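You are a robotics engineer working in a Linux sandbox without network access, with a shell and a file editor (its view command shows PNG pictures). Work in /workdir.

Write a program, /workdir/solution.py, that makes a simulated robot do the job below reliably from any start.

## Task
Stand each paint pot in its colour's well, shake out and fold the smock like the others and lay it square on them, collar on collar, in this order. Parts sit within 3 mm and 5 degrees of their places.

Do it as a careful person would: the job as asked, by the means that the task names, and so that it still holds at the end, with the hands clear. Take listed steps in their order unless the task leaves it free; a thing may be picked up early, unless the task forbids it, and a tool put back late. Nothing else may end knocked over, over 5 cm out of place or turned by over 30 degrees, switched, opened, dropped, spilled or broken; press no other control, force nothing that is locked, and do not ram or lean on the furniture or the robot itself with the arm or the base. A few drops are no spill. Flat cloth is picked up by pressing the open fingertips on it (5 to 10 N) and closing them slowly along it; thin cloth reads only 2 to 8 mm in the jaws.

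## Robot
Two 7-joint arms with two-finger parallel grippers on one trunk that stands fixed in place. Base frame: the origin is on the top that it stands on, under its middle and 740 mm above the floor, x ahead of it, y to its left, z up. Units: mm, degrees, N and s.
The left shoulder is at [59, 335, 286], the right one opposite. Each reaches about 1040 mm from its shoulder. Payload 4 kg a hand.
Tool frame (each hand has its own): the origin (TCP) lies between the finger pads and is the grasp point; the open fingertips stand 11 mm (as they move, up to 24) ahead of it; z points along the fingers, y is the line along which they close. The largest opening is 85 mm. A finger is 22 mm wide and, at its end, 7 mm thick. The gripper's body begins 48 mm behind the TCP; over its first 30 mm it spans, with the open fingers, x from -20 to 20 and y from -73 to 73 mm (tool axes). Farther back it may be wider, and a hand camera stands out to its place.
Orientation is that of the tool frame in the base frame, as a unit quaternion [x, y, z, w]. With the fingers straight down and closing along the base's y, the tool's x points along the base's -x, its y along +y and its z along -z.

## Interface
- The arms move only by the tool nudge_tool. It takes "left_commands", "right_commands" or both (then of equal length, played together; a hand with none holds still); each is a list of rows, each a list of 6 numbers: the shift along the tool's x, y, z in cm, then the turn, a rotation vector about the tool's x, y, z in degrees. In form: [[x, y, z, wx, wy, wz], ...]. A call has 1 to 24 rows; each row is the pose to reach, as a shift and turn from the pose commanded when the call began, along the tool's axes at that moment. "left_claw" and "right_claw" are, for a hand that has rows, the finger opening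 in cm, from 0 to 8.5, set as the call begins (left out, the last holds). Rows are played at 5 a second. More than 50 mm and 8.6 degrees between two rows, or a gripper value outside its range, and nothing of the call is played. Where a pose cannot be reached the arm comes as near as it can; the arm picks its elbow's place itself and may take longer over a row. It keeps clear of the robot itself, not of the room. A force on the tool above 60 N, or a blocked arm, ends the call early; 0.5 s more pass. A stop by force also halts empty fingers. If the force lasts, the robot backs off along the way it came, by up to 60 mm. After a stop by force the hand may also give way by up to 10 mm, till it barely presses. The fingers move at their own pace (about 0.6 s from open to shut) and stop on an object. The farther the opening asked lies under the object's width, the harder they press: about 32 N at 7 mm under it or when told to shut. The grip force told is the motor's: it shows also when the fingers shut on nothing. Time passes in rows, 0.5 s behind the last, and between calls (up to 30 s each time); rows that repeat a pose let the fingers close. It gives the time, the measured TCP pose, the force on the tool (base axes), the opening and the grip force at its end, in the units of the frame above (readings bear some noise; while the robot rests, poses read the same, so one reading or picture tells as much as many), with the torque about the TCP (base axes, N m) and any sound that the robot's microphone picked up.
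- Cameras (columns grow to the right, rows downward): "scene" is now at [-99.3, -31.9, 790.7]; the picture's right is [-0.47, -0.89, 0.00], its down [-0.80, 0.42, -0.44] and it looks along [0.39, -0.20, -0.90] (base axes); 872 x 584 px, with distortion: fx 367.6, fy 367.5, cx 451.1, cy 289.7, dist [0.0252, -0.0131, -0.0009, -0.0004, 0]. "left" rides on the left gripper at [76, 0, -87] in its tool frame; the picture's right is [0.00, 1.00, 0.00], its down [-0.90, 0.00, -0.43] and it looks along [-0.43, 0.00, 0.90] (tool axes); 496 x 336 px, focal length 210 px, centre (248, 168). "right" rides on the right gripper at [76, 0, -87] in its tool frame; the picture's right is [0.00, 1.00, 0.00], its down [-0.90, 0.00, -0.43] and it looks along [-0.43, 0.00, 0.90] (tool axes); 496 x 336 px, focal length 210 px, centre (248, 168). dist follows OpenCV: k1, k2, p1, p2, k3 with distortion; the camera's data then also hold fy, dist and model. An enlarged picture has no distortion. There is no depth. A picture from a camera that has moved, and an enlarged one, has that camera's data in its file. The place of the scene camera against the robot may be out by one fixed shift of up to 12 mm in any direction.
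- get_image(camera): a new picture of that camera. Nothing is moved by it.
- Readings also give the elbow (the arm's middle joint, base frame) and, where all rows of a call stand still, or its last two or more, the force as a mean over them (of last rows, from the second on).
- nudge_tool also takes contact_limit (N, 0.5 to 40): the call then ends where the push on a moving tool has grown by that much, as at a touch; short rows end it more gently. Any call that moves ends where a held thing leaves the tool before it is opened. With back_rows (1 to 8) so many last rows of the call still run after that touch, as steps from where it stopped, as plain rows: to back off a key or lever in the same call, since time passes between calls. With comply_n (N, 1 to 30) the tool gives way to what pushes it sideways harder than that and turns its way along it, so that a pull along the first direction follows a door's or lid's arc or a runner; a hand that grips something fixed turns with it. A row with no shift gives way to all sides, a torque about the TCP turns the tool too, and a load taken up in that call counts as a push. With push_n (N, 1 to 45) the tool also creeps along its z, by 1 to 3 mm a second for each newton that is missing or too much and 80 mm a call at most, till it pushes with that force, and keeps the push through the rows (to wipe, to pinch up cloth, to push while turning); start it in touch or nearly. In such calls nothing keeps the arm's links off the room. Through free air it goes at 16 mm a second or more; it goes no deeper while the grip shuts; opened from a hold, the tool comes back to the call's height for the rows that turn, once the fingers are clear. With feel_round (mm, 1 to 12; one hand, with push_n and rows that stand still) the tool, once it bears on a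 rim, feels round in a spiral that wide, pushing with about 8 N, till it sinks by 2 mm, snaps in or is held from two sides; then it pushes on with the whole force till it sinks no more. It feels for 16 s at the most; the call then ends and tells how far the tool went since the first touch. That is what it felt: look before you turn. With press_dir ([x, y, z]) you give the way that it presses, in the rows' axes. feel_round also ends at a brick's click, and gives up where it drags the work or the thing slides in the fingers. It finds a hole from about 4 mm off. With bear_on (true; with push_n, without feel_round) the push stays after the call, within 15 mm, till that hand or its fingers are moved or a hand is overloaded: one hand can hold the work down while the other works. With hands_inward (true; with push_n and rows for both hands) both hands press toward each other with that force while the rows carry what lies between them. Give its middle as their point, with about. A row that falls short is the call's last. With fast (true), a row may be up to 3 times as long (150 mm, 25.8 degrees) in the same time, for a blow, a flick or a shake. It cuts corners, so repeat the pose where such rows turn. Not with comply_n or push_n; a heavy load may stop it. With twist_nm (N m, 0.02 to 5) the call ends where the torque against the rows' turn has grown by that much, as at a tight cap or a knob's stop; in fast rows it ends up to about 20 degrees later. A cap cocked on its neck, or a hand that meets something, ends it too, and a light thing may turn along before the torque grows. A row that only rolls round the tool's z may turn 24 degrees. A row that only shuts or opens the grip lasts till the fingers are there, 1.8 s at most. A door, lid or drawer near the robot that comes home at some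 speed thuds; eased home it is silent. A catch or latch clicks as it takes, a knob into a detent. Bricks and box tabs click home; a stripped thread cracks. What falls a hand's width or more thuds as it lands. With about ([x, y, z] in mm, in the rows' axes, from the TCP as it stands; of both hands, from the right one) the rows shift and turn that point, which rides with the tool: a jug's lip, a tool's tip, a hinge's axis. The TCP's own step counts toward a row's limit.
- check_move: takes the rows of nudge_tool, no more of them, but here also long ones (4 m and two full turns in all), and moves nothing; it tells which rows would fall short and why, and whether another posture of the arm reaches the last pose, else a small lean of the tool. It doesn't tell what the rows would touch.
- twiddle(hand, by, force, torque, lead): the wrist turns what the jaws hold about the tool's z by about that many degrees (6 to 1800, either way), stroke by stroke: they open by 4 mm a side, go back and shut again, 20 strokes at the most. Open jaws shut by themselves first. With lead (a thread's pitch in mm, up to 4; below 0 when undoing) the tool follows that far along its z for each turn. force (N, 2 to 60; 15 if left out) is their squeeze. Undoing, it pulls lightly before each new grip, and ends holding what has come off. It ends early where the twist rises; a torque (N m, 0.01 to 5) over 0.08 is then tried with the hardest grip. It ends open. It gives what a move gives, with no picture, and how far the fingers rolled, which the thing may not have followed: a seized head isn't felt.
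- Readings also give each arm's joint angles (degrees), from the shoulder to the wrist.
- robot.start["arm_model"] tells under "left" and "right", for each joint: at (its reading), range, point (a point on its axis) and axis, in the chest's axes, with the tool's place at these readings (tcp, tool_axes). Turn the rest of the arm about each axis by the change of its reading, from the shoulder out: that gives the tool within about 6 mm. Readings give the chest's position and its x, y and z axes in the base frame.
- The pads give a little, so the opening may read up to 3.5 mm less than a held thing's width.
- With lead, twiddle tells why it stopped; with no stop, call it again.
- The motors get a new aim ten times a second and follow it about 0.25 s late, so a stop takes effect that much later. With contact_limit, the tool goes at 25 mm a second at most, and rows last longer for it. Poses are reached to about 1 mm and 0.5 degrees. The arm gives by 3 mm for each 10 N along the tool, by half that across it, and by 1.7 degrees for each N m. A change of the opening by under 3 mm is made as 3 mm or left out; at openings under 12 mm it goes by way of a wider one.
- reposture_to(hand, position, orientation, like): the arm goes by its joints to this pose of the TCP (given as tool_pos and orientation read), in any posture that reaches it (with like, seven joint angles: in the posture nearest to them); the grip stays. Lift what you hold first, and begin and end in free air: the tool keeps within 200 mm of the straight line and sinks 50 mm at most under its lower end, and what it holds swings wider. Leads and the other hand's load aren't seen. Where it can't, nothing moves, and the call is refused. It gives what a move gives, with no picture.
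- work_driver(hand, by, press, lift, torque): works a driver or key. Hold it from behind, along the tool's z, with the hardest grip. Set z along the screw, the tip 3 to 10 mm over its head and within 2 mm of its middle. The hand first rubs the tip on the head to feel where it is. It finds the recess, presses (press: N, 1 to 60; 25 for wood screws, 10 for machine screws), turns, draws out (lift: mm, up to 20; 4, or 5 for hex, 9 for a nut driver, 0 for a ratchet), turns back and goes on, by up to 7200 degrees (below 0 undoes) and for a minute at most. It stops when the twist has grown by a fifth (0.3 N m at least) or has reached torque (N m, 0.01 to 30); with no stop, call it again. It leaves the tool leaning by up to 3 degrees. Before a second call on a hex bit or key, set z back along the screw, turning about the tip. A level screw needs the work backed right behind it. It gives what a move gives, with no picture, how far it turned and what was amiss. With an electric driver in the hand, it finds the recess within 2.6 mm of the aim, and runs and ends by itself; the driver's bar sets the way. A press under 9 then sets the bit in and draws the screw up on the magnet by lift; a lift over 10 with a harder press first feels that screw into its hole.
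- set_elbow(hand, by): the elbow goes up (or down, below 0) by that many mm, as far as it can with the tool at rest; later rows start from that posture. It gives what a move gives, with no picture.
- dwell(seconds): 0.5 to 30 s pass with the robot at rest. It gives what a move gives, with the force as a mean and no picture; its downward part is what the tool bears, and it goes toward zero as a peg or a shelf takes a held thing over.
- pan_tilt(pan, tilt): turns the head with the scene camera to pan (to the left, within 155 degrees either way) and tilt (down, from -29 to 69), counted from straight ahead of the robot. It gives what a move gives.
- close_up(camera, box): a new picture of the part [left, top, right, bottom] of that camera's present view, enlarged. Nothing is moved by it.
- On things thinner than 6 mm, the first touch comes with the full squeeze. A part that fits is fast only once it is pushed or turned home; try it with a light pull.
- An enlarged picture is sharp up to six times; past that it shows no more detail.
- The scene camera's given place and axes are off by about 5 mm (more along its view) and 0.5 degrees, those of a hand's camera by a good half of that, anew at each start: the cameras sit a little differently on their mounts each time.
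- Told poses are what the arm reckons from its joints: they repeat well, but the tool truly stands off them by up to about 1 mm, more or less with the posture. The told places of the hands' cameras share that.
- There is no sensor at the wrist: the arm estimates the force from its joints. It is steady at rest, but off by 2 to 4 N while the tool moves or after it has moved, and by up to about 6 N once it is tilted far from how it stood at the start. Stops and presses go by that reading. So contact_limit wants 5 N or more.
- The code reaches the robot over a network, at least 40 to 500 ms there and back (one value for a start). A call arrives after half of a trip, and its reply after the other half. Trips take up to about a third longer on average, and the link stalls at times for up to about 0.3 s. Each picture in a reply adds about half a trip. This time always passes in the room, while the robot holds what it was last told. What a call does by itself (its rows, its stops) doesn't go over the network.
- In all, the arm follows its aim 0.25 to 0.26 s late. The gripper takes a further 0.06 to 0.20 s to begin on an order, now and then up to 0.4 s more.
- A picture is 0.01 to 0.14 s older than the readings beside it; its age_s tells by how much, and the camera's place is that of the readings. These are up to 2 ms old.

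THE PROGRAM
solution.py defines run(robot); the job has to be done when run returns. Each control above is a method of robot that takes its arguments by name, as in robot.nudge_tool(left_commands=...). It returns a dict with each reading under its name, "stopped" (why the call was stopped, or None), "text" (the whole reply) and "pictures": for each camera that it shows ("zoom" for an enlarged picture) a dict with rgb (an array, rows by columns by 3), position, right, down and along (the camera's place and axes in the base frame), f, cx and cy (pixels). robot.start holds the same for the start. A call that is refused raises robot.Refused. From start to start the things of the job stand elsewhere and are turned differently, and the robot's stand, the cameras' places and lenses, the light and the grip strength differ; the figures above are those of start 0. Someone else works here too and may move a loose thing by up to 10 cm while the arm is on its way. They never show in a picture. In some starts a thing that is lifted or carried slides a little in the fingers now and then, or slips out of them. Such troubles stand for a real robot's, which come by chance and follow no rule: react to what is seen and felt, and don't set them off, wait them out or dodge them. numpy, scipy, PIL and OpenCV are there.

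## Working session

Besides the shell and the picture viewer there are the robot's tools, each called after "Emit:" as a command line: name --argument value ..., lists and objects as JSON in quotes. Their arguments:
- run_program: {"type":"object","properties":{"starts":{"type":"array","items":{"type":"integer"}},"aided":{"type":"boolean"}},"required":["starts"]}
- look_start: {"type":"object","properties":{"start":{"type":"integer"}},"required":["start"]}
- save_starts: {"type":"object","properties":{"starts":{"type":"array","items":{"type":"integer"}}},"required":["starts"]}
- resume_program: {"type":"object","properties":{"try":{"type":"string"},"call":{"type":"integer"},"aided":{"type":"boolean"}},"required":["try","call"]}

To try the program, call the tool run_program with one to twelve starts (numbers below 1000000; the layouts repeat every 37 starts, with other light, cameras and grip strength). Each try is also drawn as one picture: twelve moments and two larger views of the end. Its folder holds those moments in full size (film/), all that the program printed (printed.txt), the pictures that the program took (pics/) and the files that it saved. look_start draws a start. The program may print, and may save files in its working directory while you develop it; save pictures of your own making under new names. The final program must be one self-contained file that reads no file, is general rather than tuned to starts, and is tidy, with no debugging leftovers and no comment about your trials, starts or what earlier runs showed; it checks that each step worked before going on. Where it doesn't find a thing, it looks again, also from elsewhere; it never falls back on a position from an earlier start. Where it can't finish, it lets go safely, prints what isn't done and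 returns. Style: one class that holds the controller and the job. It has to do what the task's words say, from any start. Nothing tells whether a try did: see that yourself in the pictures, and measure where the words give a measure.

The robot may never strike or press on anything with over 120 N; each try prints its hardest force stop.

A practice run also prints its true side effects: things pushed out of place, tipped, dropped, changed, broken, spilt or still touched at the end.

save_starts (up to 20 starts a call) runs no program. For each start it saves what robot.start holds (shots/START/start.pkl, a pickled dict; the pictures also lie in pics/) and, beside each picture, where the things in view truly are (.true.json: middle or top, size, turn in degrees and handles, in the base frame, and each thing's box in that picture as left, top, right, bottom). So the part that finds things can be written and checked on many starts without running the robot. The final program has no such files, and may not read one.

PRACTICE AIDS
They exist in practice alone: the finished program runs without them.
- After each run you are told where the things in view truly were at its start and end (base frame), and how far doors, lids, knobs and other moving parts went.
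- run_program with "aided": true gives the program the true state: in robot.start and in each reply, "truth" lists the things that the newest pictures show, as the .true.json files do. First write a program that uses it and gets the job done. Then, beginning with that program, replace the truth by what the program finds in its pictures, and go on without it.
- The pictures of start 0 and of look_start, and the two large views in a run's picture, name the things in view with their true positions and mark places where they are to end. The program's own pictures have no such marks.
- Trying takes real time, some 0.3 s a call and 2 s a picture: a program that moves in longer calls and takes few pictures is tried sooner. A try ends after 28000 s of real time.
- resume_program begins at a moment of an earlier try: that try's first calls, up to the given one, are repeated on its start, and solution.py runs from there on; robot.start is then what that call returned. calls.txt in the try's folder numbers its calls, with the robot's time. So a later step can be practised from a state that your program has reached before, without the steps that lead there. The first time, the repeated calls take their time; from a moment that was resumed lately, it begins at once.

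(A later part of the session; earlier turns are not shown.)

View /workdir/dev/sheet0.jpg

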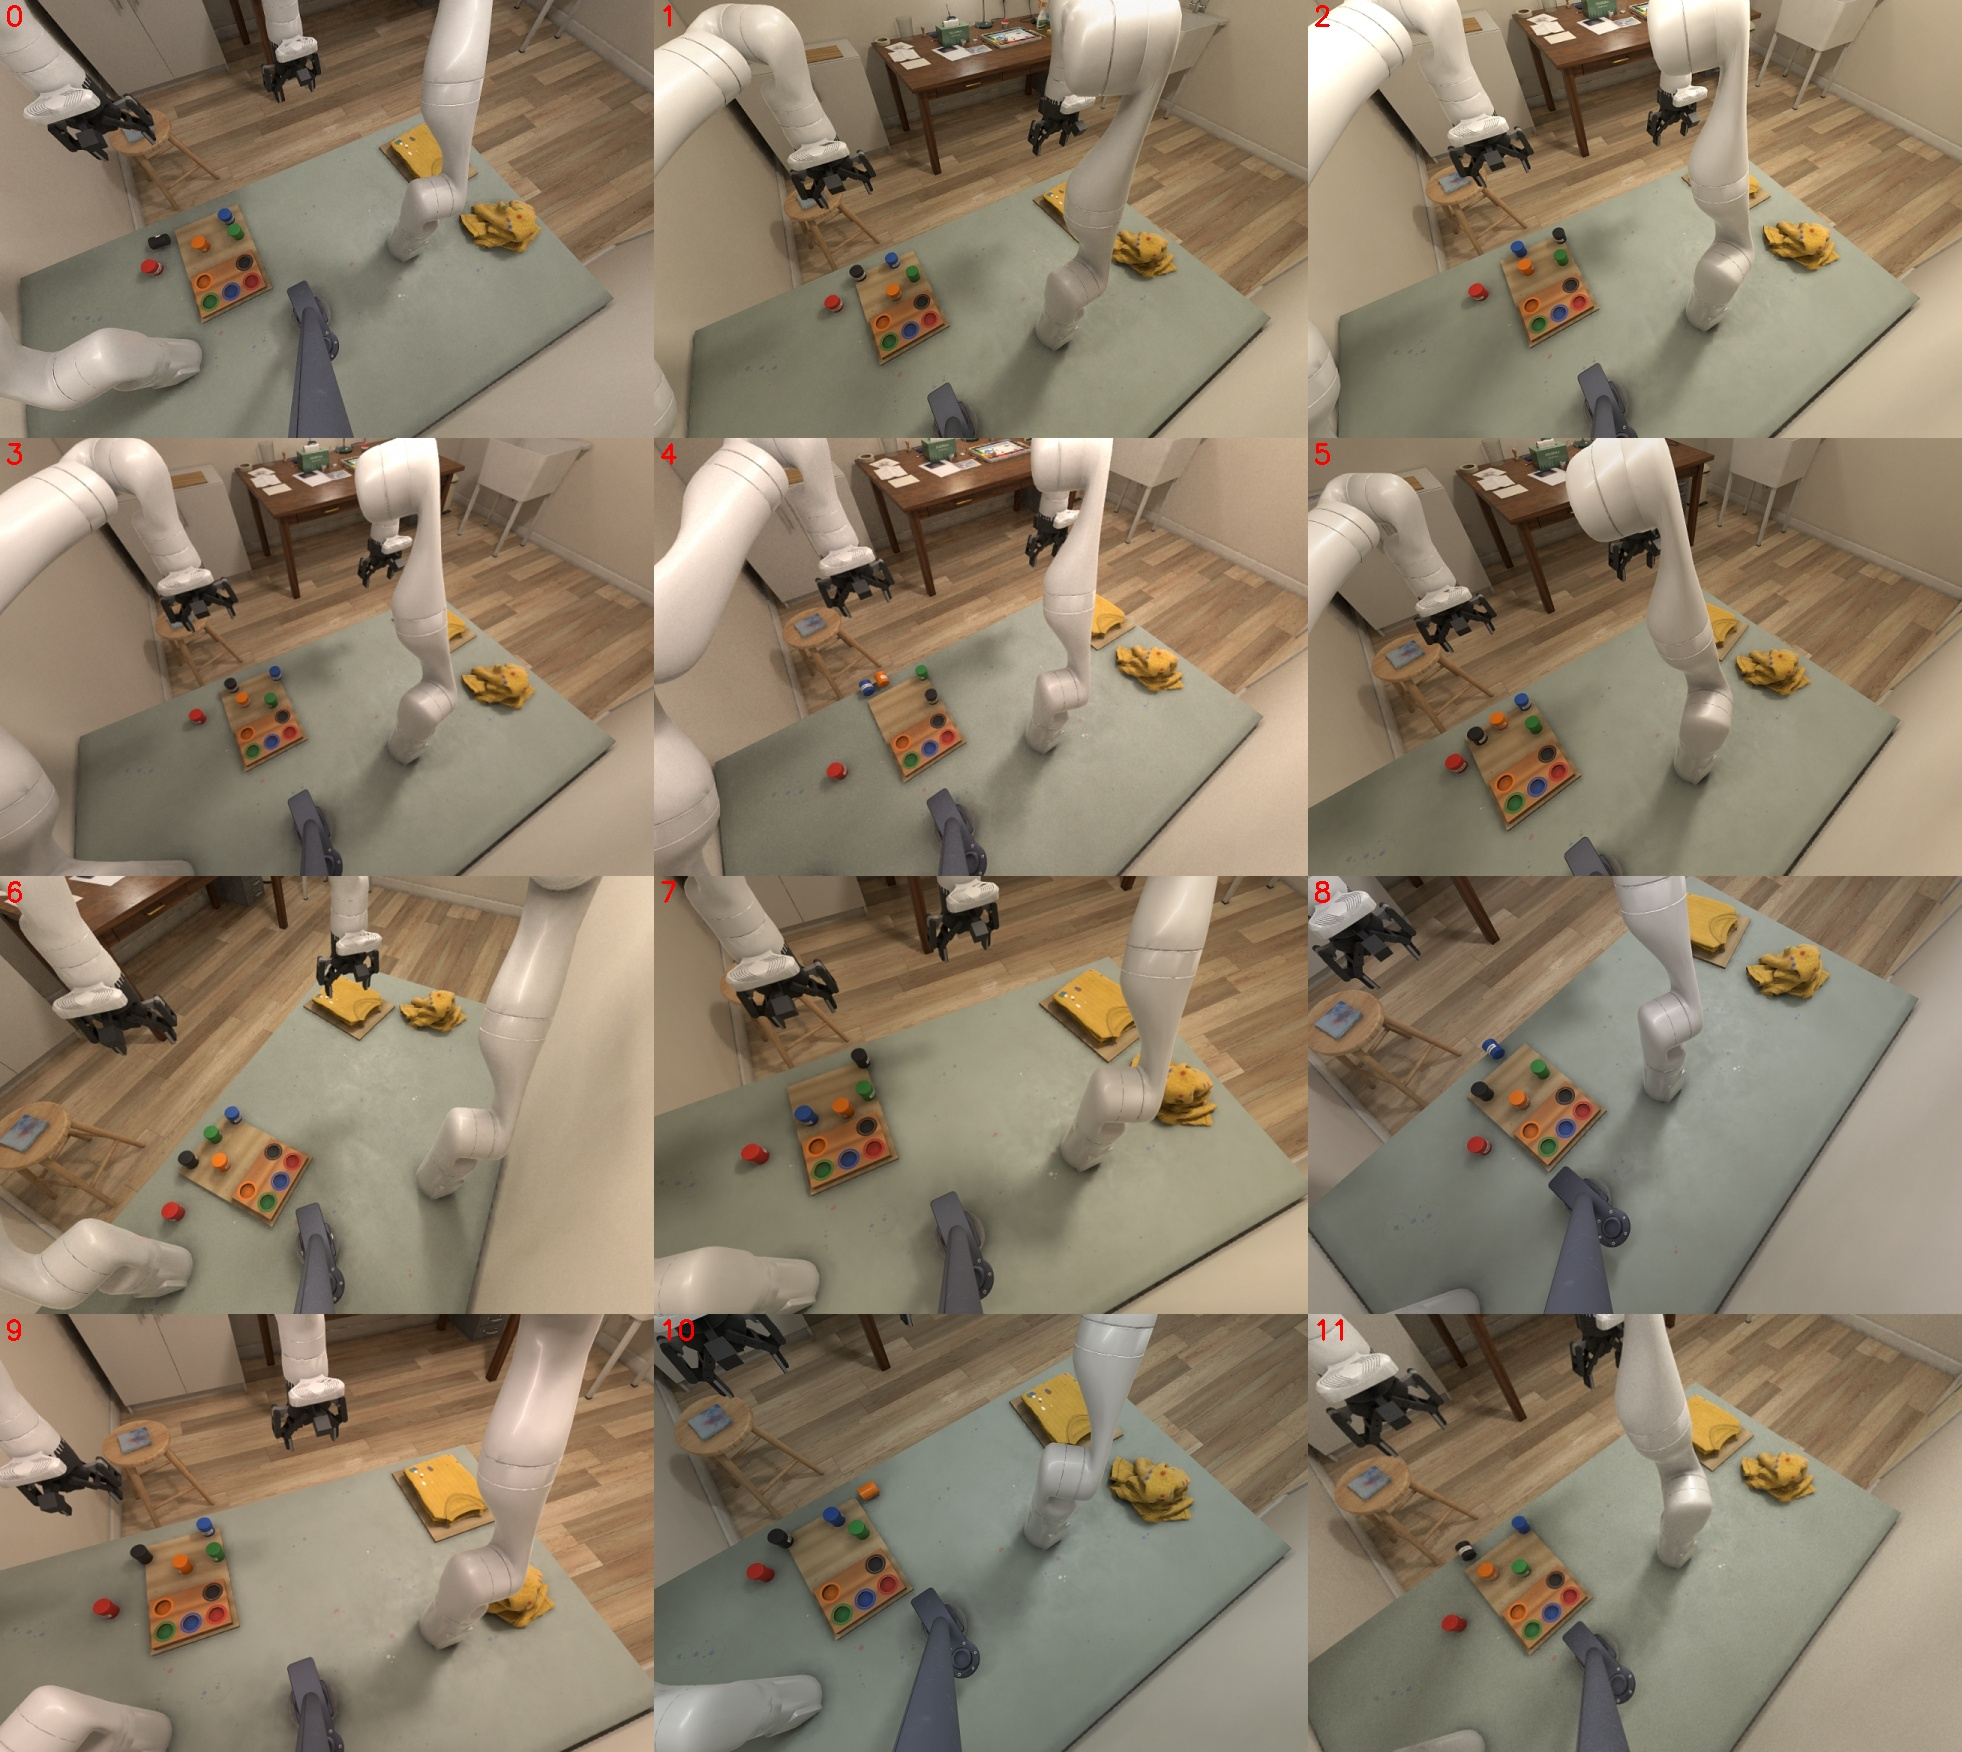

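```bash
cd /workdir; python3 -c "
import json,pickle
for s in range(37):
    T={}
    for c in ['scene','left','right']:
        for t in json.load(open(f'shots/{s}/pics/000_{c}.true.json'))['things']:
            T[(t['name'],tuple(t['centre']))]=t
    o=[str(s)]
    for k,t in sorted(T.items()):
        if t['name']=='pots board': o.append('PB %s %d'%([int(x) for x in t['centre'][:2]],t['yaw']))
        if t['name']=='folded smock' and t['centre'][2]>30: o.append('pile %s %d %s'%([int(x) for x in t['centre'][:2]],t['yaw'],t['size']))
        if 'yellow' in t['name']: o.append('sm %s'%([int(x) for x in t['centre']]))
        if t['name']=='paint pot' and t['tilt']>10: o.append('LY %s %d'%([int(x) for x in t['centre']],t['yaw']))
    o.append(str(sum(k[0]=='paint pot' for k in T)))
    o+= [k[0] for k in T if k[0] not in ('paint pot','pots board','folded smock','yellow painting smock','beech pot holder','smock board')]
    print(' | '.join(o))
"
```

```text
0 | LY [397, 306, 19] 169 | PB [270, 165] 90 | sm [-31, -627, 32] | 5
1 | pile [384, -702] 95 [189.0, 229.0, 21.0] | PB [370, 15] 90 | sm [110, -748, 32] | 5
2 | pile [408, -708] 94 [189.0, 229.0, 21.0] | PB [370, 15] 90 | sm [67, -746, 32] | 5
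3 | pile [404, -736] 97 [189.0, 229.0, 21.0] | PB [370, 15] 90 | sm [67, -747, 32] | 5
4 | pile [329, -824] 91 [189.0, 229.0, 21.0] | LY [510, 48, 18] -89 | LY [513, -5, 18] 80 | PB [320, -35] 90 | sm [32, -803, 32] | 5
5 | pile [406, -733] 105 [189.0, 229.0, 21.0] | PB [370, 15] 90 | sm [106, -756, 32] | 5
6 | pile [751, -326] 123 [189.0, 229.0, 21.0] | PB [251, 130] 135 | sm [607, -610, 32] | 5
7 | pile [398, -591] 106 [189.0, 229.0, 21.0] | PB [370, 165] 90 | sm [95, -615, 32] | 5
8 | pile [309, -815] 104 [189.0, 229.0, 21.0] | LY [462, -117, 19] -96 | PB [270, -85] 90 | sm [-12, -840, 32] | 5
9 | PB [370, 215] 90 | sm [84, -521, 32] | 5
10 | LY [409, -22, 18] 0 | PB [270, 115] 90 | sm [-19, -632, 32] | 5
11 | pile [297, -730] 90 [189.0, 229.0, 21.0] | LY [459, 79, 19] -94 | PB [270, 15] 90 | sm [-2, -748, 32] | 5
12 | pile [394, -645] 95 [189.0, 229.0, 21.0] | LY [400, 258, 19] 10 | PB [370, 115] 90 | sm [94, -647, 32] | 5
13 | pile [306, -709] 95 [189.0, 229.0, 21.0] | LY [385, -75, 18] 4 | PB [270, 65] 90 | sm [-29, -670, 32] | 5
14 | pile [387, -671] 87 [189.0, 229.0, 21.0] | LY [391, 155, 19] 6 | LY [510, -129, 19] -179 | PB [370, 15] 90 | sm [104, -760, 32] | 5
15 | pile [372, -779] 93 [189.0, 229.0, 21.0] | LY [516, 45, 19] 90 | PB [320, -35] 90 | sm [41, -785, 32] | 5
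16 | pile [393, -628] 80 [189.0, 229.0, 21.0] | PB [370, 115] 90 | sm [98, -614, 32] | 5
17 | pile [379, -759] 89 [189.0, 229.0, 21.0] | LY [564, 121, 19] 99 | PB [370, 15] 90 | sm [60, -767, 32] | 5
18 | pile [394, -787] 93 [189.0, 229.0, 21.0] | LY [444, 63, 18] 6 | PB [370, -85] 90 | sm [103, -833, 32] | 5
19 | pile [401, -730] 107 [189.0, 229.0, 21.0] | LY [563, -75, 18] 83 | PB [370, 15] 90 | sm [64, -763, 32] | 5
20 | pile [299, -530] 88 [189.0, 229.0, 21.0] | LY [461, 121, 18] -94 | PB [270, 165] 90 | sm [-49, -615, 32] | 5
21 | pile [394, -740] 86 [189.0, 229.0, 21.0] | PB [370, 15] 90 | sm [63, -765, 32] | 5
22 | pile [300, -748] 84 [189.0, 229.0, 21.0] | LY [351, 61, 18] -6 | LY [464, -116, 18] -86 | LY [465, -24, 19] 98 | PB [270, -85] 90 | sm [-34, -864, 32] | 5
23 | PB [370, 165] 90 | sm [85, -582, 32] | 5
24 | pile [816, -389] 132 [189.0, 229.0, 21.0] | PB [251, 130] 135 | sm [586, -639, 32] | 5
25 | pile [382, -746] 94 [189.0, 229.0, 21.0] | LY [422, 151, 19] 175 | LY [504, 155, 19] -6 | PB [370, 15] 90 | sm [82, -769, 32] | 5
26 | pile [406, -770] 88 [189.0, 229.0, 21.0] | PB [370, 15] 90 | sm [66, -774, 32] | 5
27 | pile [391, -665] 94 [189.0, 229.0, 21.0] | LY [558, 66, 19] -95 | PB [370, 15] 90 | sm [77, -732, 32] | 5
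28 | LY [209, 293, 18] -138 | PB [251, 131] 135 | sm [584, -630, 32] | 5
29 | pile [405, -655] 94 [189.0, 229.0, 21.0] | LY [565, 39, 18] -79 | PB [370, 115] 90 | sm [92, -678, 32] | 5
30 | pile [308, -632] 83 [189.0, 229.0, 21.0] | PB [270, 115] 90 | sm [7, -653, 32] | 5
31 | pile [401, -807] 91 [189.0, 229.0, 21.0] | LY [524, -231, 19] 5 | PB [370, -85] 90 | sm [88, -866, 32] | 5
32 | LY [442, 27, 19] 180 | PB [320, 165] 90 | sm [-8, -636, 32] | 5
33 | LY [418, 60, 19] 179 | PB [270, -85] 90 | sm [-14, -861, 32] | 5
34 | pile [400, -798] 76 [189.0, 229.0, 21.0] | PB [370, -85] 90 | sm [91, -886, 32] | 5
35 | pile [282, -634] 90 [189.0, 229.0, 21.0] | PB [270, 65] 90 | sm [-57, -710, 32] | 5
36 | pile [355, -761] 85 [189.0, 229.0, 21.0] | LY [458, -184, 18] -1 | PB [320, -35] 90 | sm [48, -814, 32] | 5
```

```bash
cd /workdir; cat > dev/base.py <<'EOF'
import time, pickle
import numpy as np, cv2
from scipy.spatial.transform import Rotation as Rot, Slerp

DOWN = np.array([[-1., 0, 0], [0, 1, 0], [0, 0, -1]])
def rz(a): return Rot.from_euler('z', a, degrees=True).as_matrix()
def ry(a): return Rot.from_euler('y', a, degrees=True).as_matrix()
def rx(a): return Rot.from_euler('x', a, degrees=True).as_matrix()
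def hand_frame(yaw=0, pitch=0, roll=0):
    """yaw about vertical; pitch>0: fingers point forward (away from the camera side)."""
    return rz(yaw) @ ry(-pitch) @ rx(roll) @ DOWN

class Base:
    def __init__(s, robot):
        s.r = robot; s.last = robot.start; s.n = 0; s.t0 = time.time()
    def pose(s, h):
        return np.array(s.last[h+'_tool_pos'], float), Rot.from_quat(s.last[h+'_orientation']).as_matrix()
    def call(s, name, **k):
        t = time.time()
        o = getattr(s.r, name)(**k)
        if 'left_tool_pos' in o: s.last = o
        s.n += 1
        print(f'[{s.n}] {name} t={o.get("t")} real={time.time()-t:.1f} stopped={o.get("stopped")} L={o.get("left_tool_pos")} {o.get("left_grip_width")} F={o.get("left_wrist_force")} R={o.get("right_tool_pos")} {o.get("right_grip_width")} F={o.get("right_wrist_force")} pics={list(o.get("pictures",{}))}', flush=True)
        return o
    def play(s, paths, claws=None, **k):
        """paths: hand -> list of (p,R), equal length"""
        n = len(next(iter(paths.values())))
        for i in range(0, n, 24):
            a = dict(k)
            for h, path in paths.items():
                p0, R0 = s.pose(h)
                a[h+'_commands'] = [list(map(float, np.r_[R0.T@(p-p0)/10, Rot.from_matrix(R0.T@R).as_rotvec(degrees=True)])) for p, R in path[i:i+24]]
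                if claws and h in claws and i == 0: a[h+'_claw'] = claws[h]/10
            o = s.call('nudge_tool', **a)
            if o['stopped']: break
        return o
    def go(s, left=None, right=None, step=40, turn=7, claws=None, hold=0, **k):
        """each: list of waypoints (p,R or None)"""
        ways = {h: (w if isinstance(w, list) else [w]) for h, w in (('left', left), ('right', right)) if w is not None}
        cur = {h: s.pose(h) for h in ways}
        paths = {h: [] for h in ways}
        for j in range(len(next(iter(ways.values())))):
            tg = {h: (np.array(w[j][0], float) if w[j][0] is not None else cur[h][0], w[j][1] if w[j][1] is not None else cur[h][1]) for h, w in ways.items()}
            rv = {h: Rot.from_matrix(cur[h][1].T@tg[h][1]).as_rotvec() for h in ways}
            n = max(1, *[int(np.ceil(max(np.linalg.norm(tg[h][0]-cur[h][0])/step, np.degrees(np.linalg.norm(rv[h]))/turn))) for h in ways])
            for h in ways:
                paths[h] += [(cur[h][0]+(tg[h][0]-cur[h][0])*i/n, cur[h][1]@Rot.from_rotvec(rv[h]*i/n).as_matrix()) for i in range(1, n+1)]
            cur = tg
        for h in ways: paths[h] += [paths[h][-1]]*hold
        return s.play(paths, claws, **k)
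    def pic(s, cam, name=None, box=None):
        o = s.call('get_image', camera=cam) if box is None else s.call('close_up', camera=cam, box=box)
        p = o['pictures']['zoom' if box else cam]
        if name: pickle.dump(dict(p, truth=o.get('truth'), state={k: v for k, v in s.last.items() if k != 'pictures'}), open(name+'.pkl', 'wb'))
        return p
EOF
cat > dev/e1.py <<'EOF'
def run(robot):
    import os, sys
    print(os.getcwd(), os.listdir('.'), sys.version, os.path.exists('/workdir/dev'), os.cpu_count())
    b = Base(robot)
    print(robot.start.get('truth'))
    o = b.go(left=([330, 60, 230], hand_frame(0, -25.5)), right=([330, -700, 260], hand_frame(0, -25.5)))
    print(o['text']); print(o.keys())
    b.pic('left', 'pots'); b.pic('right', 'pile')
    p = b.pic('right', 'pilez', [100, 0, 400, 220]); print({k: (v if k != 'rgb' else v.shape) for k, v in p.items()})
    b.pic('left', 'potsz', [100, 0, 400, 220])
    b.go(right=([150, -780, 300], hand_frame(-90, -25.5)))
    b.pic('right', 'heap'); b.pic('right', 'heapz', [100, 0, 400, 220])
    b.go(left=([500, 400, 350], hand_frame()), right=([450, -700, 400], hand_frame(-45)))
    o = b.call('pan_tilt', pan=-20, tilt=60); print(o['text'])
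    b.pic('scene', 'scene')
EOF
cat dev/base.py dev/e1.py > solution.py
```

```text
(no output)
```

Emit:
run_program --starts '[1]' --aided true

```text
start 1: the program ran to its end; ended at 13 s after 11 calls; force stops 0; side effects: none; picture: runs/004_start1/film.png
truly, at the start (base frame, mm): paint pot middle [446.0, 179.0, 23.0], turned -34.0 degrees; paint pot middle [496.0, -13.0, 32.0], turned -17.0 degrees; paint pot middle [415.0, -53.0, 32.0], turned 100.0 degrees; paint pot middle [506.0, 94.0, 32.0], turned -109.0 degrees; paint pot middle [385.0, 17.0, 32.0], turned -74.0 degrees; yellow painting smock middle [110.0, -748.0, 32.0], its own corners (two of the hem, then the upper outer ends) [[105.0, -827.0, 1.0], [105.0, -754.0, 1.0], [214.0, -711.0, 1.0], [27.0, -793.0, 1.0]], the middle of its top edge [142.0, -668.0, 5.0], 21% lying open; folded smock middle [384.0, -702.0, 40.0], turned 95.0 degrees; pots board middle [370.0, 15.0, 5.0], turned 90.0 degrees; folded smock middle [371.0, -709.0, 19.0], turned 92.0 degrees; beech pot holder middle [288.0, 15.0, 18.0], turned 90.0 degrees; smock board middle [379.0, -707.0, 5.0], turned 93.0 degrees
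truly, at the end (base frame, mm): paint pot middle [446.0, 179.0, 23.0], turned -34.0 degrees; paint pot middle [496.0, -13.0, 32.0], turned -17.0 degrees; paint pot middle [415.0, -53.0, 32.0], turned 100.0 degrees; paint pot middle [506.0, 94.0, 32.0], turned -109.0 degrees; paint pot middle [385.0, 17.0, 32.0], turned -74.0 degrees; yellow painting smock middle [110.0, -748.0, 32.0], its own corners (two of the hem, then the upper outer ends) [[105.0, -827.0, 1.0], [105.0, -754.0, 1.0], [214.0, -711.0, 1.0], [27.0, -793.0, 1.0]], the middle of its top edge [142.0, -668.0, 5.0], 21% lying open; folded smock middle [384.0, -702.0, 40.0], turned 95.0 degrees; folded smock middle [371.0, -709.0, 19.0], turned 92.0 degrees; smock board middle [379.0, -707.0, 5.0], turned 93.0 degrees
pper_force', 'left_joint angles', 'left_elbow', 'right_tool_pos', 'right_orientation', 'right_wrist_force', 'right_wrist_torque', 'right_grip_width', 'right_gripper_force', 'right_joint angles', 'right_elbow', "left joints allow a turn about the tool's z of", "right joints allow a turn about the tool's z of", 'chest position', 'chest axes', 'head pan, tilt', 'truth', 'pictures'])
[2] get_image t=None real=0.6 stopped=None L=None None F=None R=None None F=None pics=['left']
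[3] get_image t=None real=0.5 stopped=None L=None None F=None R=None None F=None pics=['right']
[4] close_up t=None real=0.6 stopped=None L=None None F=None R=None None F=None pics=['zoom']
{'position': array([ 299.6, -698.5,  370.9]), 'right': array([-2.e-03,  1.e+00, -5.e-04]), 'down': array([1.0e+00, 2.1e-03, 4.0e-04]), 'along': array([ 4.e-04, -5.e-04, -1.e+00]), 'f': 321.1, 'cx': 244.9, 'cy': 256.6, 'age_s': 0.05, 'rgb': (336, 496, 3)}
[5] close_up t=None real=0.4 stopped=None L=None None F=None R=None None F=None pics=['zoom']
[6] nudge_tool t=6.6 real=1.7 stopped=None L=[329.3, 60.3, 230.1] 85.3 F=[2.2, 1.0, 1.3] R=[150.1, -779.8, 299.9] 85.3 F=[-0.1, 1.1, -0.6] pics=[]
[7] get_image t=None real=0.9 stopped=None L=None None F=None R=None None F=None pics=['right']
[8] close_up t=None real=0.4 stopped=None L=None None F=None R=None None F=None pics=['zoom']
[9] nudge_tool t=10.8 real=1.7 stopped=None L=[500.6, 399.0, 349.6] 85.3 F=[0.3, -0.1, -0.4] R=[448.8, -700.7, 401.2] 85.3 F=[-1.0, 1.4, 0.4] pics=[]
[10] pan_tilt t=12.1 real=0.6 stopped=None L=[500.3, 398.4, 349.7] 85.3 F=[0.6, 0.1, -0.2] R=[448.7, -700.8, 400.9] 85.3 F=[-0.9, 1.5, 0.5] pics=[]
t: 12.1
left_tool_pos: [500.3, 398.4, 349.7]
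left_orientation: [-0.001, 1.0, -0.002, 0.0]
left_wrist_force: [0.6, 0.1, -0.2]
left_wrist_torque: [0.02, 0.08, 0.1]
left_grip_width: 85.3
left_gripper_force: 0.0
left_joint angles: [-36.1, 23.5, -42.5, 75.3, 15.4, 87.1, 175.2]
left_elbow: [188.2, 432.2, 673.9]
right_tool_pos: [448.7, -700.8, 400.9]
right_orientation: [0.383, 0.924, 0.001, 0.002]
right_wrist_force: [-0.9, 1.5, 0.5]
right_wrist_torque: [-0.2, -0.14, 0.06]
right_grip_width: 85.3
right_gripper_force: 0.0
right_joint angles: [-24.9, 36.9, 50.4, 44.7, -29.3, 107.4, -165.6]
right_elbow: [289.9, -445.0, 619.0]
chest position: [-0.1, 0.0, 285.7]
chest axes: [[1.0, 0.0, 0.0], [0.0, 1.0, 0.0], [0.0, 0.0, 1.0]]
head pan, tilt: [-20.0, 60.1]
[11] get_image t=None real=2.2 stopped=None L=None None F=None R=None None F=None pics=['scene']
```

```bash
cd /workdir; ls -R runs/004_start1 | head -60; head -c 5000 runs/004_start1/printed.txt; cat runs/004_start1/calls.txt
```

```text
runs/004_start1:
calls.txt
film
film.png
heap.pkl
heapz.pkl
pics
pile.pkl
pilez.pkl
pots.pkl
potsz.pkl
printed.txt
scene.pkl
solution.py

runs/004_start1/film:
00_0s.png
01_0s.png
02_7s.png
03_7s.png
04_7s.png
05_12s.png
06_12s.png
07_12s.png
08_12s.png
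09_12s.png
10_13s.png
11_13s.png

runs/004_start1/pics:
000_left.json
000_left.png
000_right.json
000_right.png
000_scene.json
000_scene.png
002_left.json
002_left.png
003_right.json
003_right.png
004_zoom.json
004_zoom.png
005_zoom.json
005_zoom.png
008_right.json
008_right.png
009_zoom.json
009_zoom.png
013_scene.json
013_scene.png
/workdir/runs/004_start1 ['.link', 'solution.py', 'printed.txt', 'pics'] 3.13.15 (main, Aug  5 2026, 12:25:43) [GCC 15.3.0] True 2
[{'name': 'paint pot', 'centre': [446.0, 179.0, 23.0], 'size': [38.0, 38.0, 45.0], 'yaw': -34.0, 'tilt': 0, 'foot_top_z': [0.0, 45.0]}, {'name': 'paint pot', 'centre': [496.0, -13.0, 32.0], 'size': [38.0, 38.0, 45.0], 'yaw': -17.0, 'tilt': 0, 'foot_top_z': [9.0, 54.0]}, {'name': 'paint pot', 'centre': [415.0, -53.0, 32.0], 'size': [38.0, 38.0, 45.0], 'yaw': 100.0, 'tilt': 0, 'foot_top_z': [9.0, 54.0]}, {'name': 'paint pot', 'centre': [506.0, 94.0, 32.0], 'size': [38.0, 38.0, 45.0], 'yaw': -109.0, 'tilt': 0, 'foot_top_z': [9.0, 54.0]}, {'name': 'paint pot', 'centre': [385.0, 17.0, 32.0], 'size': [38.0, 38.0, 45.0], 'yaw': -74.0, 'tilt': 0, 'foot_top_z': [9.0, 54.0]}, {'name': 'yellow painting smock', 'centre': [110.0, -748.0, 32.0], 'corners': [[233.0, -715.0, 9.0], [165.0, -655.0, 2.0], [3.0, -806.0, 4.0], [47.0, -842.0, 4.0]], 'top_z': 111.0, 'own_corners': [[105.0, -827.0, 1.0], [105.0, -754.0, 1.0], [214.0, -711.0, 1.0], [27.0, -793.0, 1.0]], 'lies_open': 0.21, 'neck': [142.0, -668.0, 5.0]}, {'name': 'folded smock', 'centre': [384.0, -702.0, 40.0], 'size': [189.0, 229.0, 21.0], 'yaw': 95.0, 'tilt': 0, 'foot_top_z': [30.0, 51.0]}, {'name': 'pots board', 'centre': [370.0, 15.0, 5.0], 'size': [200.0, 300.0, 9.0], 'yaw': 90.0, 'tilt': 0, 'foot_top_z': [0.0, 9.0]}, {'name': 'folded smock', 'centre': [371.0, -709.0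, 19.0], 'size': [189.0, 229.0, 21.0], 'yaw': 92.0, 'tilt': 0, 'foot_top_z': [7.0, 31.0]}, {'name': 'beech pot holder', 'centre': [288.0, 15.0, 18.0], 'size': [176.0, 120.0, 18.0], 'yaw': 90.0, 'tilt': 0, 'foot_top_z': [9.0, 27.0]}, {'name': 'smock board', 'centre': [379.0, -707.0, 5.0], 'size': [220.0, 270.0, 9.0], 'yaw': 93.0, 'tilt': 0, 'foot_top_z': [0.0, 9.0]}]
[1] nudge_tool t=2.0 real=1.2 stopped=None L=[329.1, 60.3, 229.9] 85.3 F=[2.6, 0.7, 1.1] R=[329.8, -700.2, 259.9] 85.3 F=[-1.2, 1.9, 0.3] pics=[]
t: 2.0
left_tool_pos: [329.1, 60.3, 229.9]
left_orientation: [0.0, 0.975, 0.001, -0.222]
left_wrist_force: [2.6, 0.7, 1.1]
left_wrist_torque: [-0.21, 0.15, 0.11]
left_grip_width: 85.3
left_gripper_force: 0.1
left_joint angles: [29.8, 29.6, -6.0, 87.8, -11.6, 84.2, 147.8]
left_elbow: [242.1, 231.9, 651.9]
right_tool_pos: [329.8, -700.2, 259.9]
right_orientation: [-0.001, 0.975, 0.0, -0.222]
right_wrist_force: [-1.2, 1.9, 0.3]
right_wrist_torque: [-0.4, -0.29, 0.47]
right_grip_width: 85.3
right_gripper_force: 0.0
right_joint angles: [-22.0, 39.1, 39.6, 71.6, -2.3, 90.8, -121.9]
right_elbow: [306.0, -436.8, 610.0]
left joints allow a turn about the tool's z of: [100.0, -360.0]
right joints allow a turn about the tool's z of: [90.0, -340.0]
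chest position: [-0.1, 0.0, 285.7]
chest axes: [[1.0, 0.0, 0.0], [0.0, 1.0, 0.0], [0.0, 0.0, 1.0]]
head pan, tilt: [-30.8, 49.8]
dict_keys(['stopped', 'text', 't', 'left_tool_pos', 'left_orientation', 'left_wrist_force', 'left_wrist_torque', 'left_grip_width', 'left_gripper_force', 'left_joint angles', 'left_elbow', 'right_tool_pos', 'right_orientation', 'right_wrist_force', 'right_wrist_torque', 'right_grip_width', 'right_gripper_force', 'right_joint angles', 'right_elbow', "left joints allow a turn about the tool's z of", "right joints allow a turn about the tool's z of", 'chest position', 'chest axes', 'head pan, tilt', 'truth', 'pictures'])
[2] get_image t=None real=0.6 stopped=None L=None None F=None R=None None F=None pics=['left']
[3] get_image t=None real=0.5 stopped=None L=None None F=None R=None None F=None pics=['right']
[4] close_up t=None real=0.6 stopped=None L=None None F=None R=None None F=None pics=['zoom']
{'position': array([ 299.6, -698.5,  370.9]), 'right': array([-2.e-03,  1.e+00, -5.e-04]), 'down': array([1.0e+00, 2.1e-03, 4.0e-04]), 'along': array([ 4.e-04, -5.e-04, -1.e+00]), 'f': 321.1, 'cx': 244.9, 'cy': 256.6, 'age_s': 0.05, 'rgb': (336, 496, 3)}
[5] close_up t=None real=0.4 stopped=None L=None None F=None R=None None F=None pics=['zoom']
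[6] nudge_tool t=6.6 real=1.7 stopped=None L=[329.3, 60.3, 230.1] 85.3 F=[2.2, 1.0, 1.3] R=[150.1, -779.8, 299.9] 85.3 F=[-0.1, 1.1, -0.6] pics=[]
[7] get_image t=None real=0.9 stopped=None L=None None F=None R=None None F=None pics=['right']
[8] close_up t=None real=0.4 stopped=None L=None None F=None R=None None F=None pics=['zoom']
[9] nudge_tool t=10.8 real=1.7 stopped=None L=[500.6, 399.0, 349.6] 85.3 F=[0.3, -0.1, -0.4] R=[448.8, -700.7, 401.2] 85.3 F=[-1.0, 1.4, 0.4] pics=[]
[10] pan_tilt t=12.1 real=0.6 stopped=None L=[500.3, 398.4, 349.7] 85.3 F=[0.6, 0.1, -0.2] R=[448.7, -700.8, 400.9] 85.3 F=[-0.9, 1.5, 0.5] pics=[]
t: 12.1
left_tool_pos: [500.3, 398.4, 349.7]
left_orientation: [-0.001, 1.0, -0.002, 0.0]
left_wrist_force: [0.6, 0.1, -0.2]
left_wrist_torque: [0.02, 0.08, 0.1]
left_grip_width: 85.3
left_gripper_force: 0.0
left_joint angles: [-36.1, 23.5, -42.5, 75.3, 15.4, 87.1, 175.2]
left_elbow: [188.2, 432.2, 673.9]
right_tool_pos: [448.7, -700.8, 400.9]
right_1 2.0 s nudge_tool
2 2.2 s get_image
3 2.5 s get_image
4 2.8 s close_up
5 3.1 s close_up
6 6.6 s nudge_tool
7 6.8 s get_image
8 7.1 s close_up
9 10.8 s nudge_tool
10 12.1 s pan_tilt
11 12.3 s get_image
```

View /workdir/runs/004_start1/film.png

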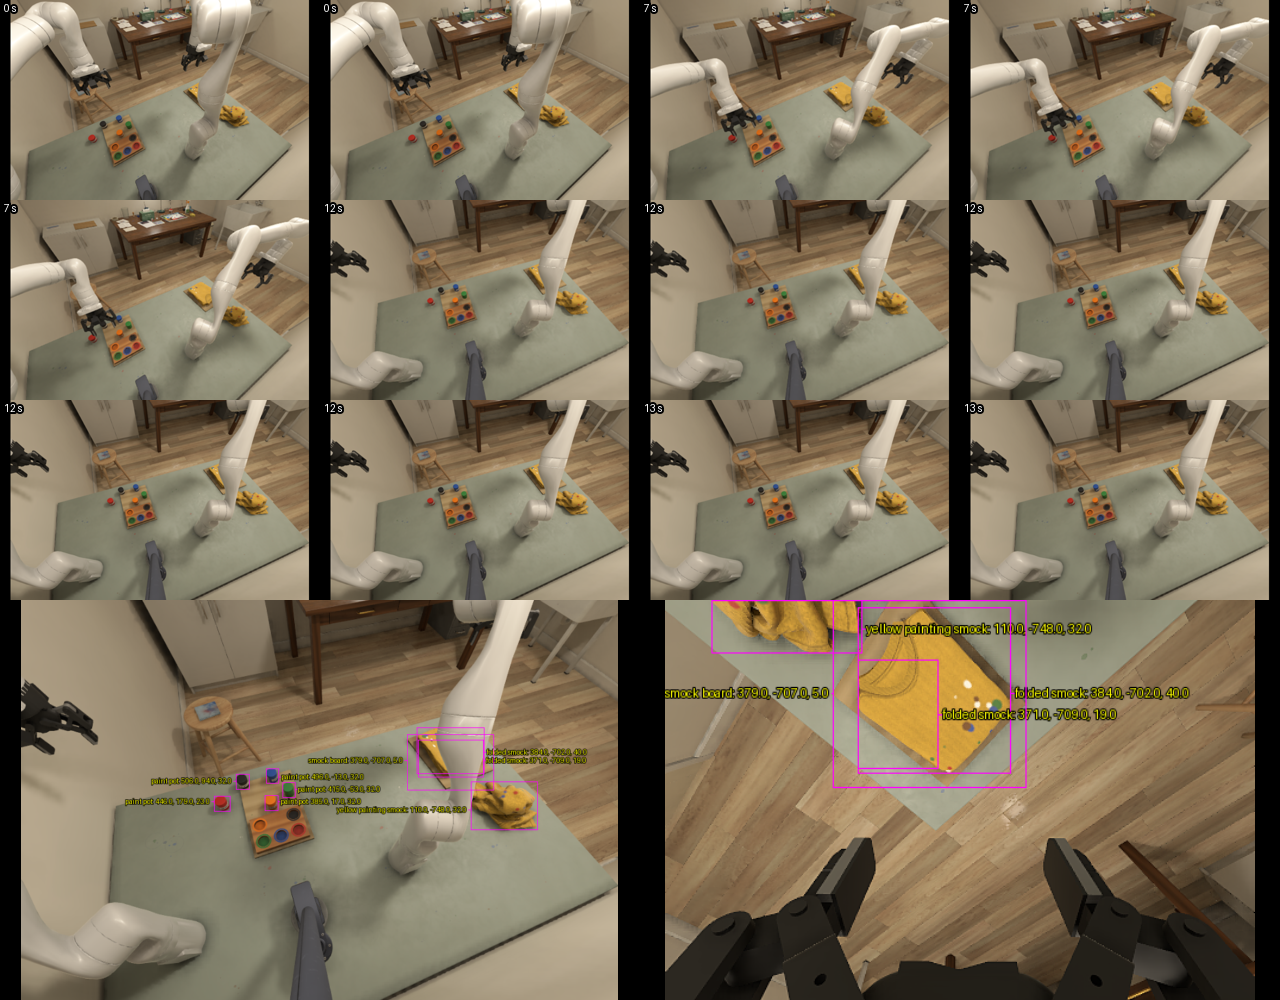

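```bash
cd /workdir; python3 -c "
import cv2,numpy as np
P='runs/004_start1/pics/'
ims=[cv2.resize(cv2.imread(P+n),None,fx=1.8,fy=1.8,interpolation=cv2.INTER_CUBIC) for n in ['004_zoom.png','005_zoom.png','008_right.png','009_zoom.png']]
cv2.imwrite('dev/v.png',np.vstack([np.hstack(ims[:2]),np.hstack(ims[2:])]))
"
```

```text
(no output)
```

View /workdir/dev/v.png

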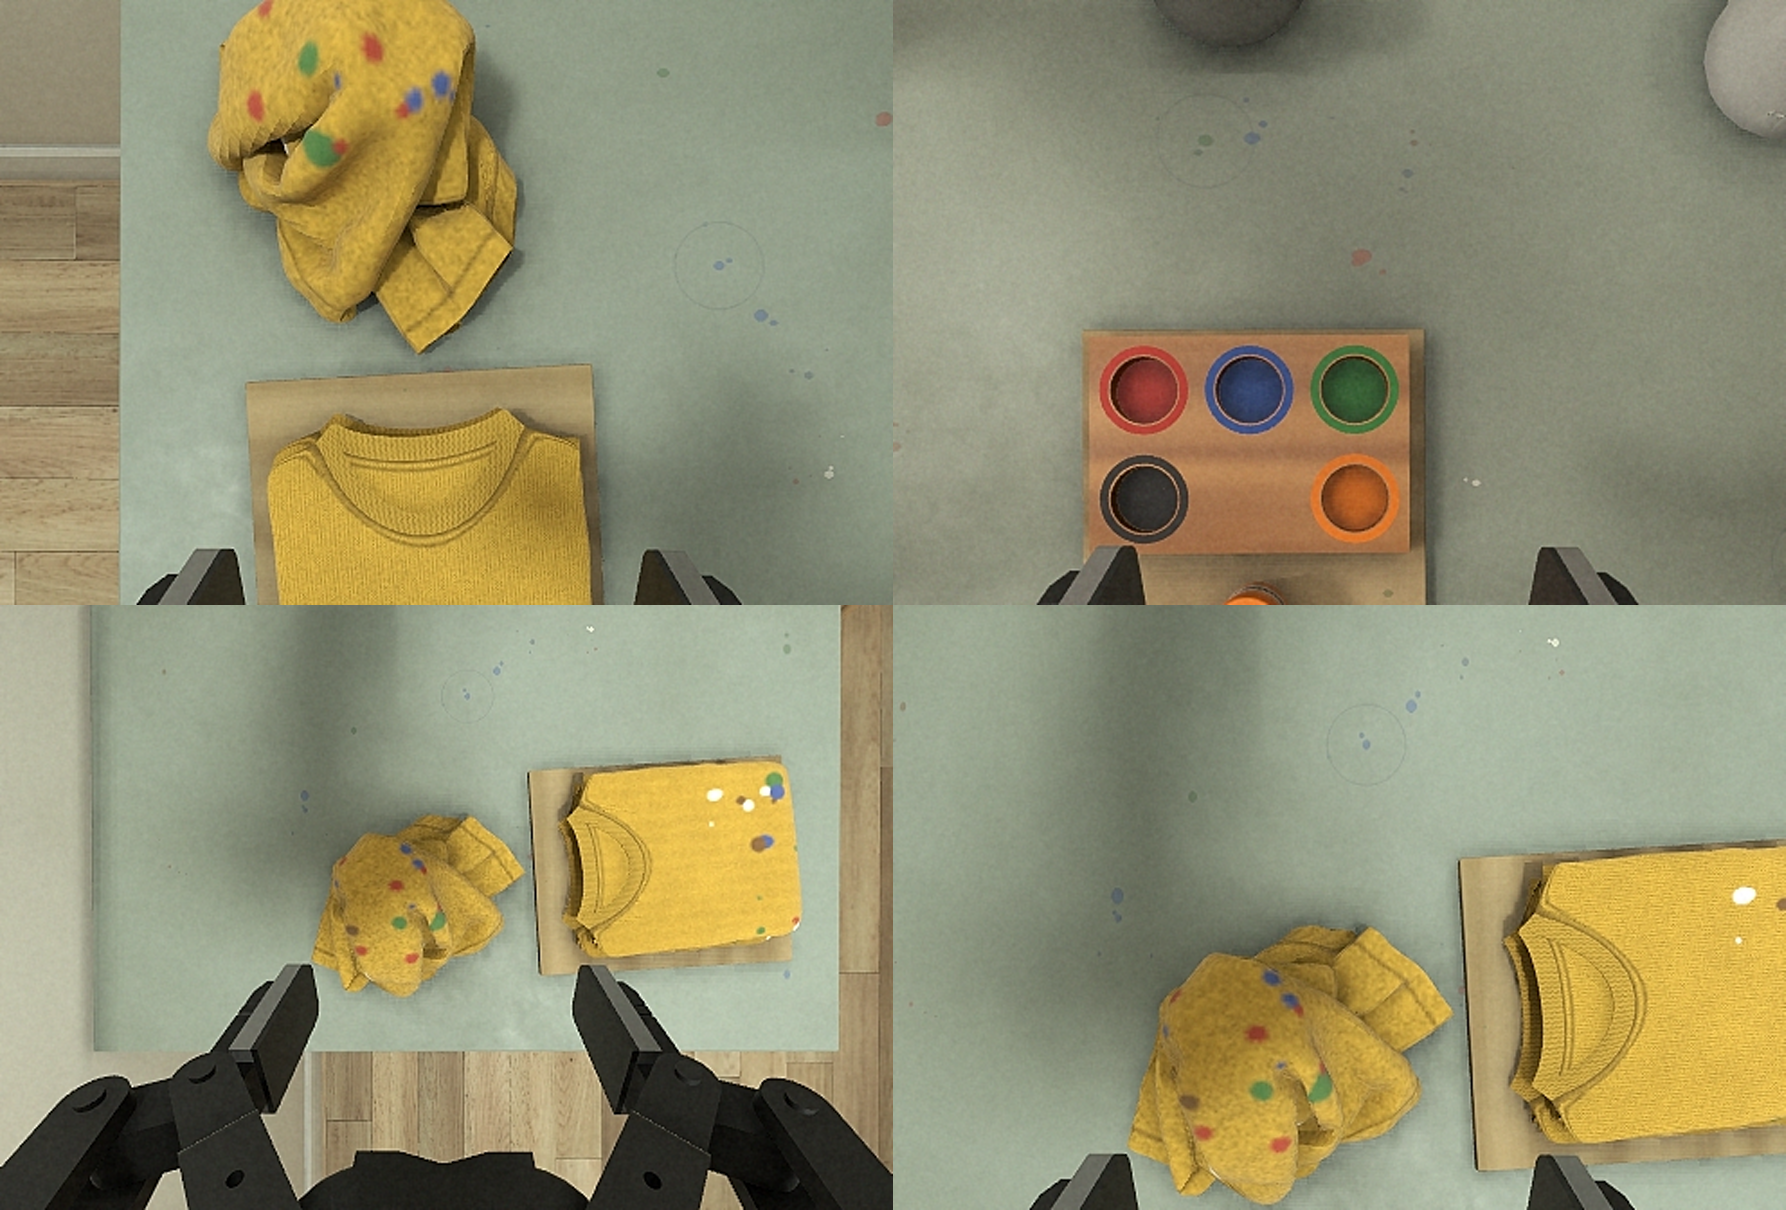

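```bash
cd /workdir; cat >> dev/base.py <<'EOF'
    def truth(s, show=True):
        for t in (s.last.get('truth') or []):
            if 'painting' in t['name']:
                if show: print('   TRUTH', {k: v for k, v in t.items() if k not in ('name',)})
                return t
EOF
cat > dev/e2.py <<'EOF'
def run(robot):
    b = Base(robot)
    R = hand_frame(-90)
    b.go(left=([400, 200, 350], hand_frame()), right=([200, -760, 300], R))
    b.go(right=([90, -760, 200], R))
    b.go(right=([90, -760, 60], R), step=25, claws={'right': 70})
    b.go(right=(None, None), claws={'right': 0}, hold=5)
    b.pic('right')
    b.go(right=([90, -760, 300], R))
    b.pic('scene'); b.truth()
    b.go(right=([200, -760, 620], R))
    b.pic('scene'); b.truth()
    b.go(right=([450, -600, 620], hand_frame(-45)))
    b.go(right=([500, -300, 620], hand_frame(0)))
    b.call('pan_tilt', pan=-22, tilt=40)
    b.pic('scene', 'hang'); b.truth()
    b.pic('scene', 'hangz', [250, 80, 650, 480])
    b.go(left=([500, 100, 300], hand_frame(-90, 64)))
    b.pic('left', 'hangl'); b.truth()
EOF
cat dev/base.py dev/e2.py > solution.py
```

```text
(no output)
```

Emit:
run_program --starts '[1]' --aided true

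```text
start 1: the program ran to its end; ended at 28 s after 16 calls; force stops 0; side effects: smock is still touched; picture: runs/005_start1/film.png
truly, at the start (base frame, mm): paint pot middle [446.0, 179.0, 23.0], turned -34.0 degrees; paint pot middle [496.0, -13.0, 32.0], turned -17.0 degrees; paint pot middle [415.0, -53.0, 32.0], turned 100.0 degrees; paint pot middle [506.0, 94.0, 32.0], turned -109.0 degrees; paint pot middle [385.0, 17.0, 32.0], turned -74.0 degrees; yellow painting smock middle [110.0, -748.0, 32.0], its own corners (two of the hem, then the upper outer ends) [[105.0, -827.0, 1.0], [105.0, -754.0, 1.0], [214.0, -711.0, 1.0], [27.0, -793.0, 1.0]], the middle of its top edge [142.0, -668.0, 5.0], 21% lying open; folded smock middle [384.0, -702.0, 40.0], turned 95.0 degrees; pots board middle [370.0, 15.0, 5.0], turned 90.0 degrees; folded smock middle [371.0, -709.0, 19.0], turned 92.0 degrees; beech pot holder middle [288.0, 15.0, 18.0], turned 90.0 degrees; smock board middle [379.0, -707.0, 5.0], turned 93.0 degrees
truly, at the end (base frame, mm): paint pot middle [446.0, 179.0, 23.0], turned -34.0 degrees; paint pot middle [496.0, -13.0, 32.0], turned -17.0 degrees; paint pot middle [415.0, -53.0, 32.0], turned 100.0 degrees; paint pot middle [506.0, 94.0, 32.0], turned -109.0 degrees; paint pot middle [385.0, 17.0, 32.0], turned -74.0 degrees; yellow painting smock middle [272.0, -622.0, 443.0], its own corners (two of the hem, then the upper outer ends) [[291.0, -644.0, 341.0], [256.0, -637.0, 410.0], [260.0, -574.0, 335.0], [312.0, -680.0, 324.0]], the middle of its top edge [223.0, -610.0, 372.0], 12% lying open; pots board middle [370.0, 15.0, 5.0], turned 90.0 degrees; beech pot holder middle [288.0, 15.0, 18.0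], turned 90.0 degrees
 [57.0, -679.0, 175.0], [26.0, -795.0, 124.0], [141.0, -864.0, 168.0]], 'top_z': 329.0, 'own_corners': [[106.0, -796.0, 106.0], [76.0, -765.0, 174.0], [115.0, -704.0, 101.0], [91.0, -847.0, 87.0]], 'lies_open': 0.13, 'neck': [62.0, -721.0, 135.0]}
[8] nudge_tool t=17.3 real=7.4 stopped=None L=[400.1, 199.8, 350.1] 85.3 F=[-0.2, 1.4, 0.7] R=[160.0, -758.4, 498.5] 7.5 F=[-0.6, 0.8, -0.8] pics=[]
[9] get_image t=None real=1.9 stopped=None L=None None F=None R=None None F=None pics=['scene']
   TRUTH {'centre': [163.0, -759.0, 405.0], 'corners': [[243.0, -770.0, 354.0], [122.0, -680.0, 373.0], [91.0, -795.0, 324.0], [211.0, -857.0, 365.0]], 'top_z': 527.0, 'own_corners': [[171.0, -792.0, 304.0], [142.0, -764.0, 373.0], [178.0, -706.0, 298.0], [161.0, -839.0, 286.0]], 'lies_open': 0.13, 'neck': [128.0, -724.0, 333.0]}
[10] nudge_tool t=18.6 real=3.2 stopped=None L=[400.1, 199.5, 350.1] 85.3 F=[-0.2, 1.5, 0.6] R=[183.9, -744.1, 508.9] 7.5 F=[-0.2, 1.3, -0.4] pics=[]
[11] nudge_tool t=20.3 real=5.8 stopped=None L=[400.1, 199.8, 350.0] 85.3 F=[-0.1, 1.3, 0.8] R=[268.2, -622.6, 538.3] 7.3 F=[-0.7, 1.4, -0.3] pics=[]
[12] pan_tilt t=21.8 real=4.3 stopped=None L=[400.1, 199.8, 350.1] 85.3 F=[-0.2, 1.3, 0.5] R=[267.9, -623.1, 538.4] 7.3 F=[-0.7, 1.4, -0.3] pics=[]
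[13] get_image t=None real=1.8 stopped=None L=None None F=None R=None None F=None pics=['scene']
   TRUTH {'centre': [271.0, -623.0, 443.0], 'corners': [[364.0, -667.0, 403.0], [345.0, -591.0, 394.0], [198.0, -575.0, 412.0], [227.0, -697.0, 356.0]], 'top_z': 566.0, 'own_corners': [[291.0, -645.0, 341.0], [256.0, -638.0, 410.0], [258.0, -576.0, 335.0], [313.0, -688.0, 325.0]], 'lies_open': 0.12, 'neck': [222.0, -611.0, 372.0]}
[14] close_up t=None real=2.7 stopped=None L=None None F=None R=None None F=None pics=['zoom']
[15] nudge_tool t=27.7 real=14.5 stopped=stopped in row 2 (left hand): the arm was blocked (upper arm on something outside); the commanded pose is now the measured one L=[401.2, 191.2, 352.5] 85.3 F=[1.1, 1.4, -0.4] R=[268.1, -622.9, 538.4] 7.3 F=[-1.1, 1.3, -0.2] pics=[]
[16] get_image t=None real=1.6 stopped=None L=None None F=None R=None None F=None pics=['left']
   TRUTH {'centre': [272.0, -622.0, 443.0], 'corners': [[364.0, -661.0, 402.0], [347.0, -591.0, 395.0], [200.0, -573.0, 411.0], [229.0, -694.0, 355.0]], 'top_z': 566.0, 'own_corners': [[292.0, -643.0, 341.0], [257.0, -636.0, 410.0], [262.0, -573.0, 336.0], [314.0, -680.0, 324.0]], 'lies_open': 0.12, 'neck': [225.0, -609.0, 372.0]}
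```

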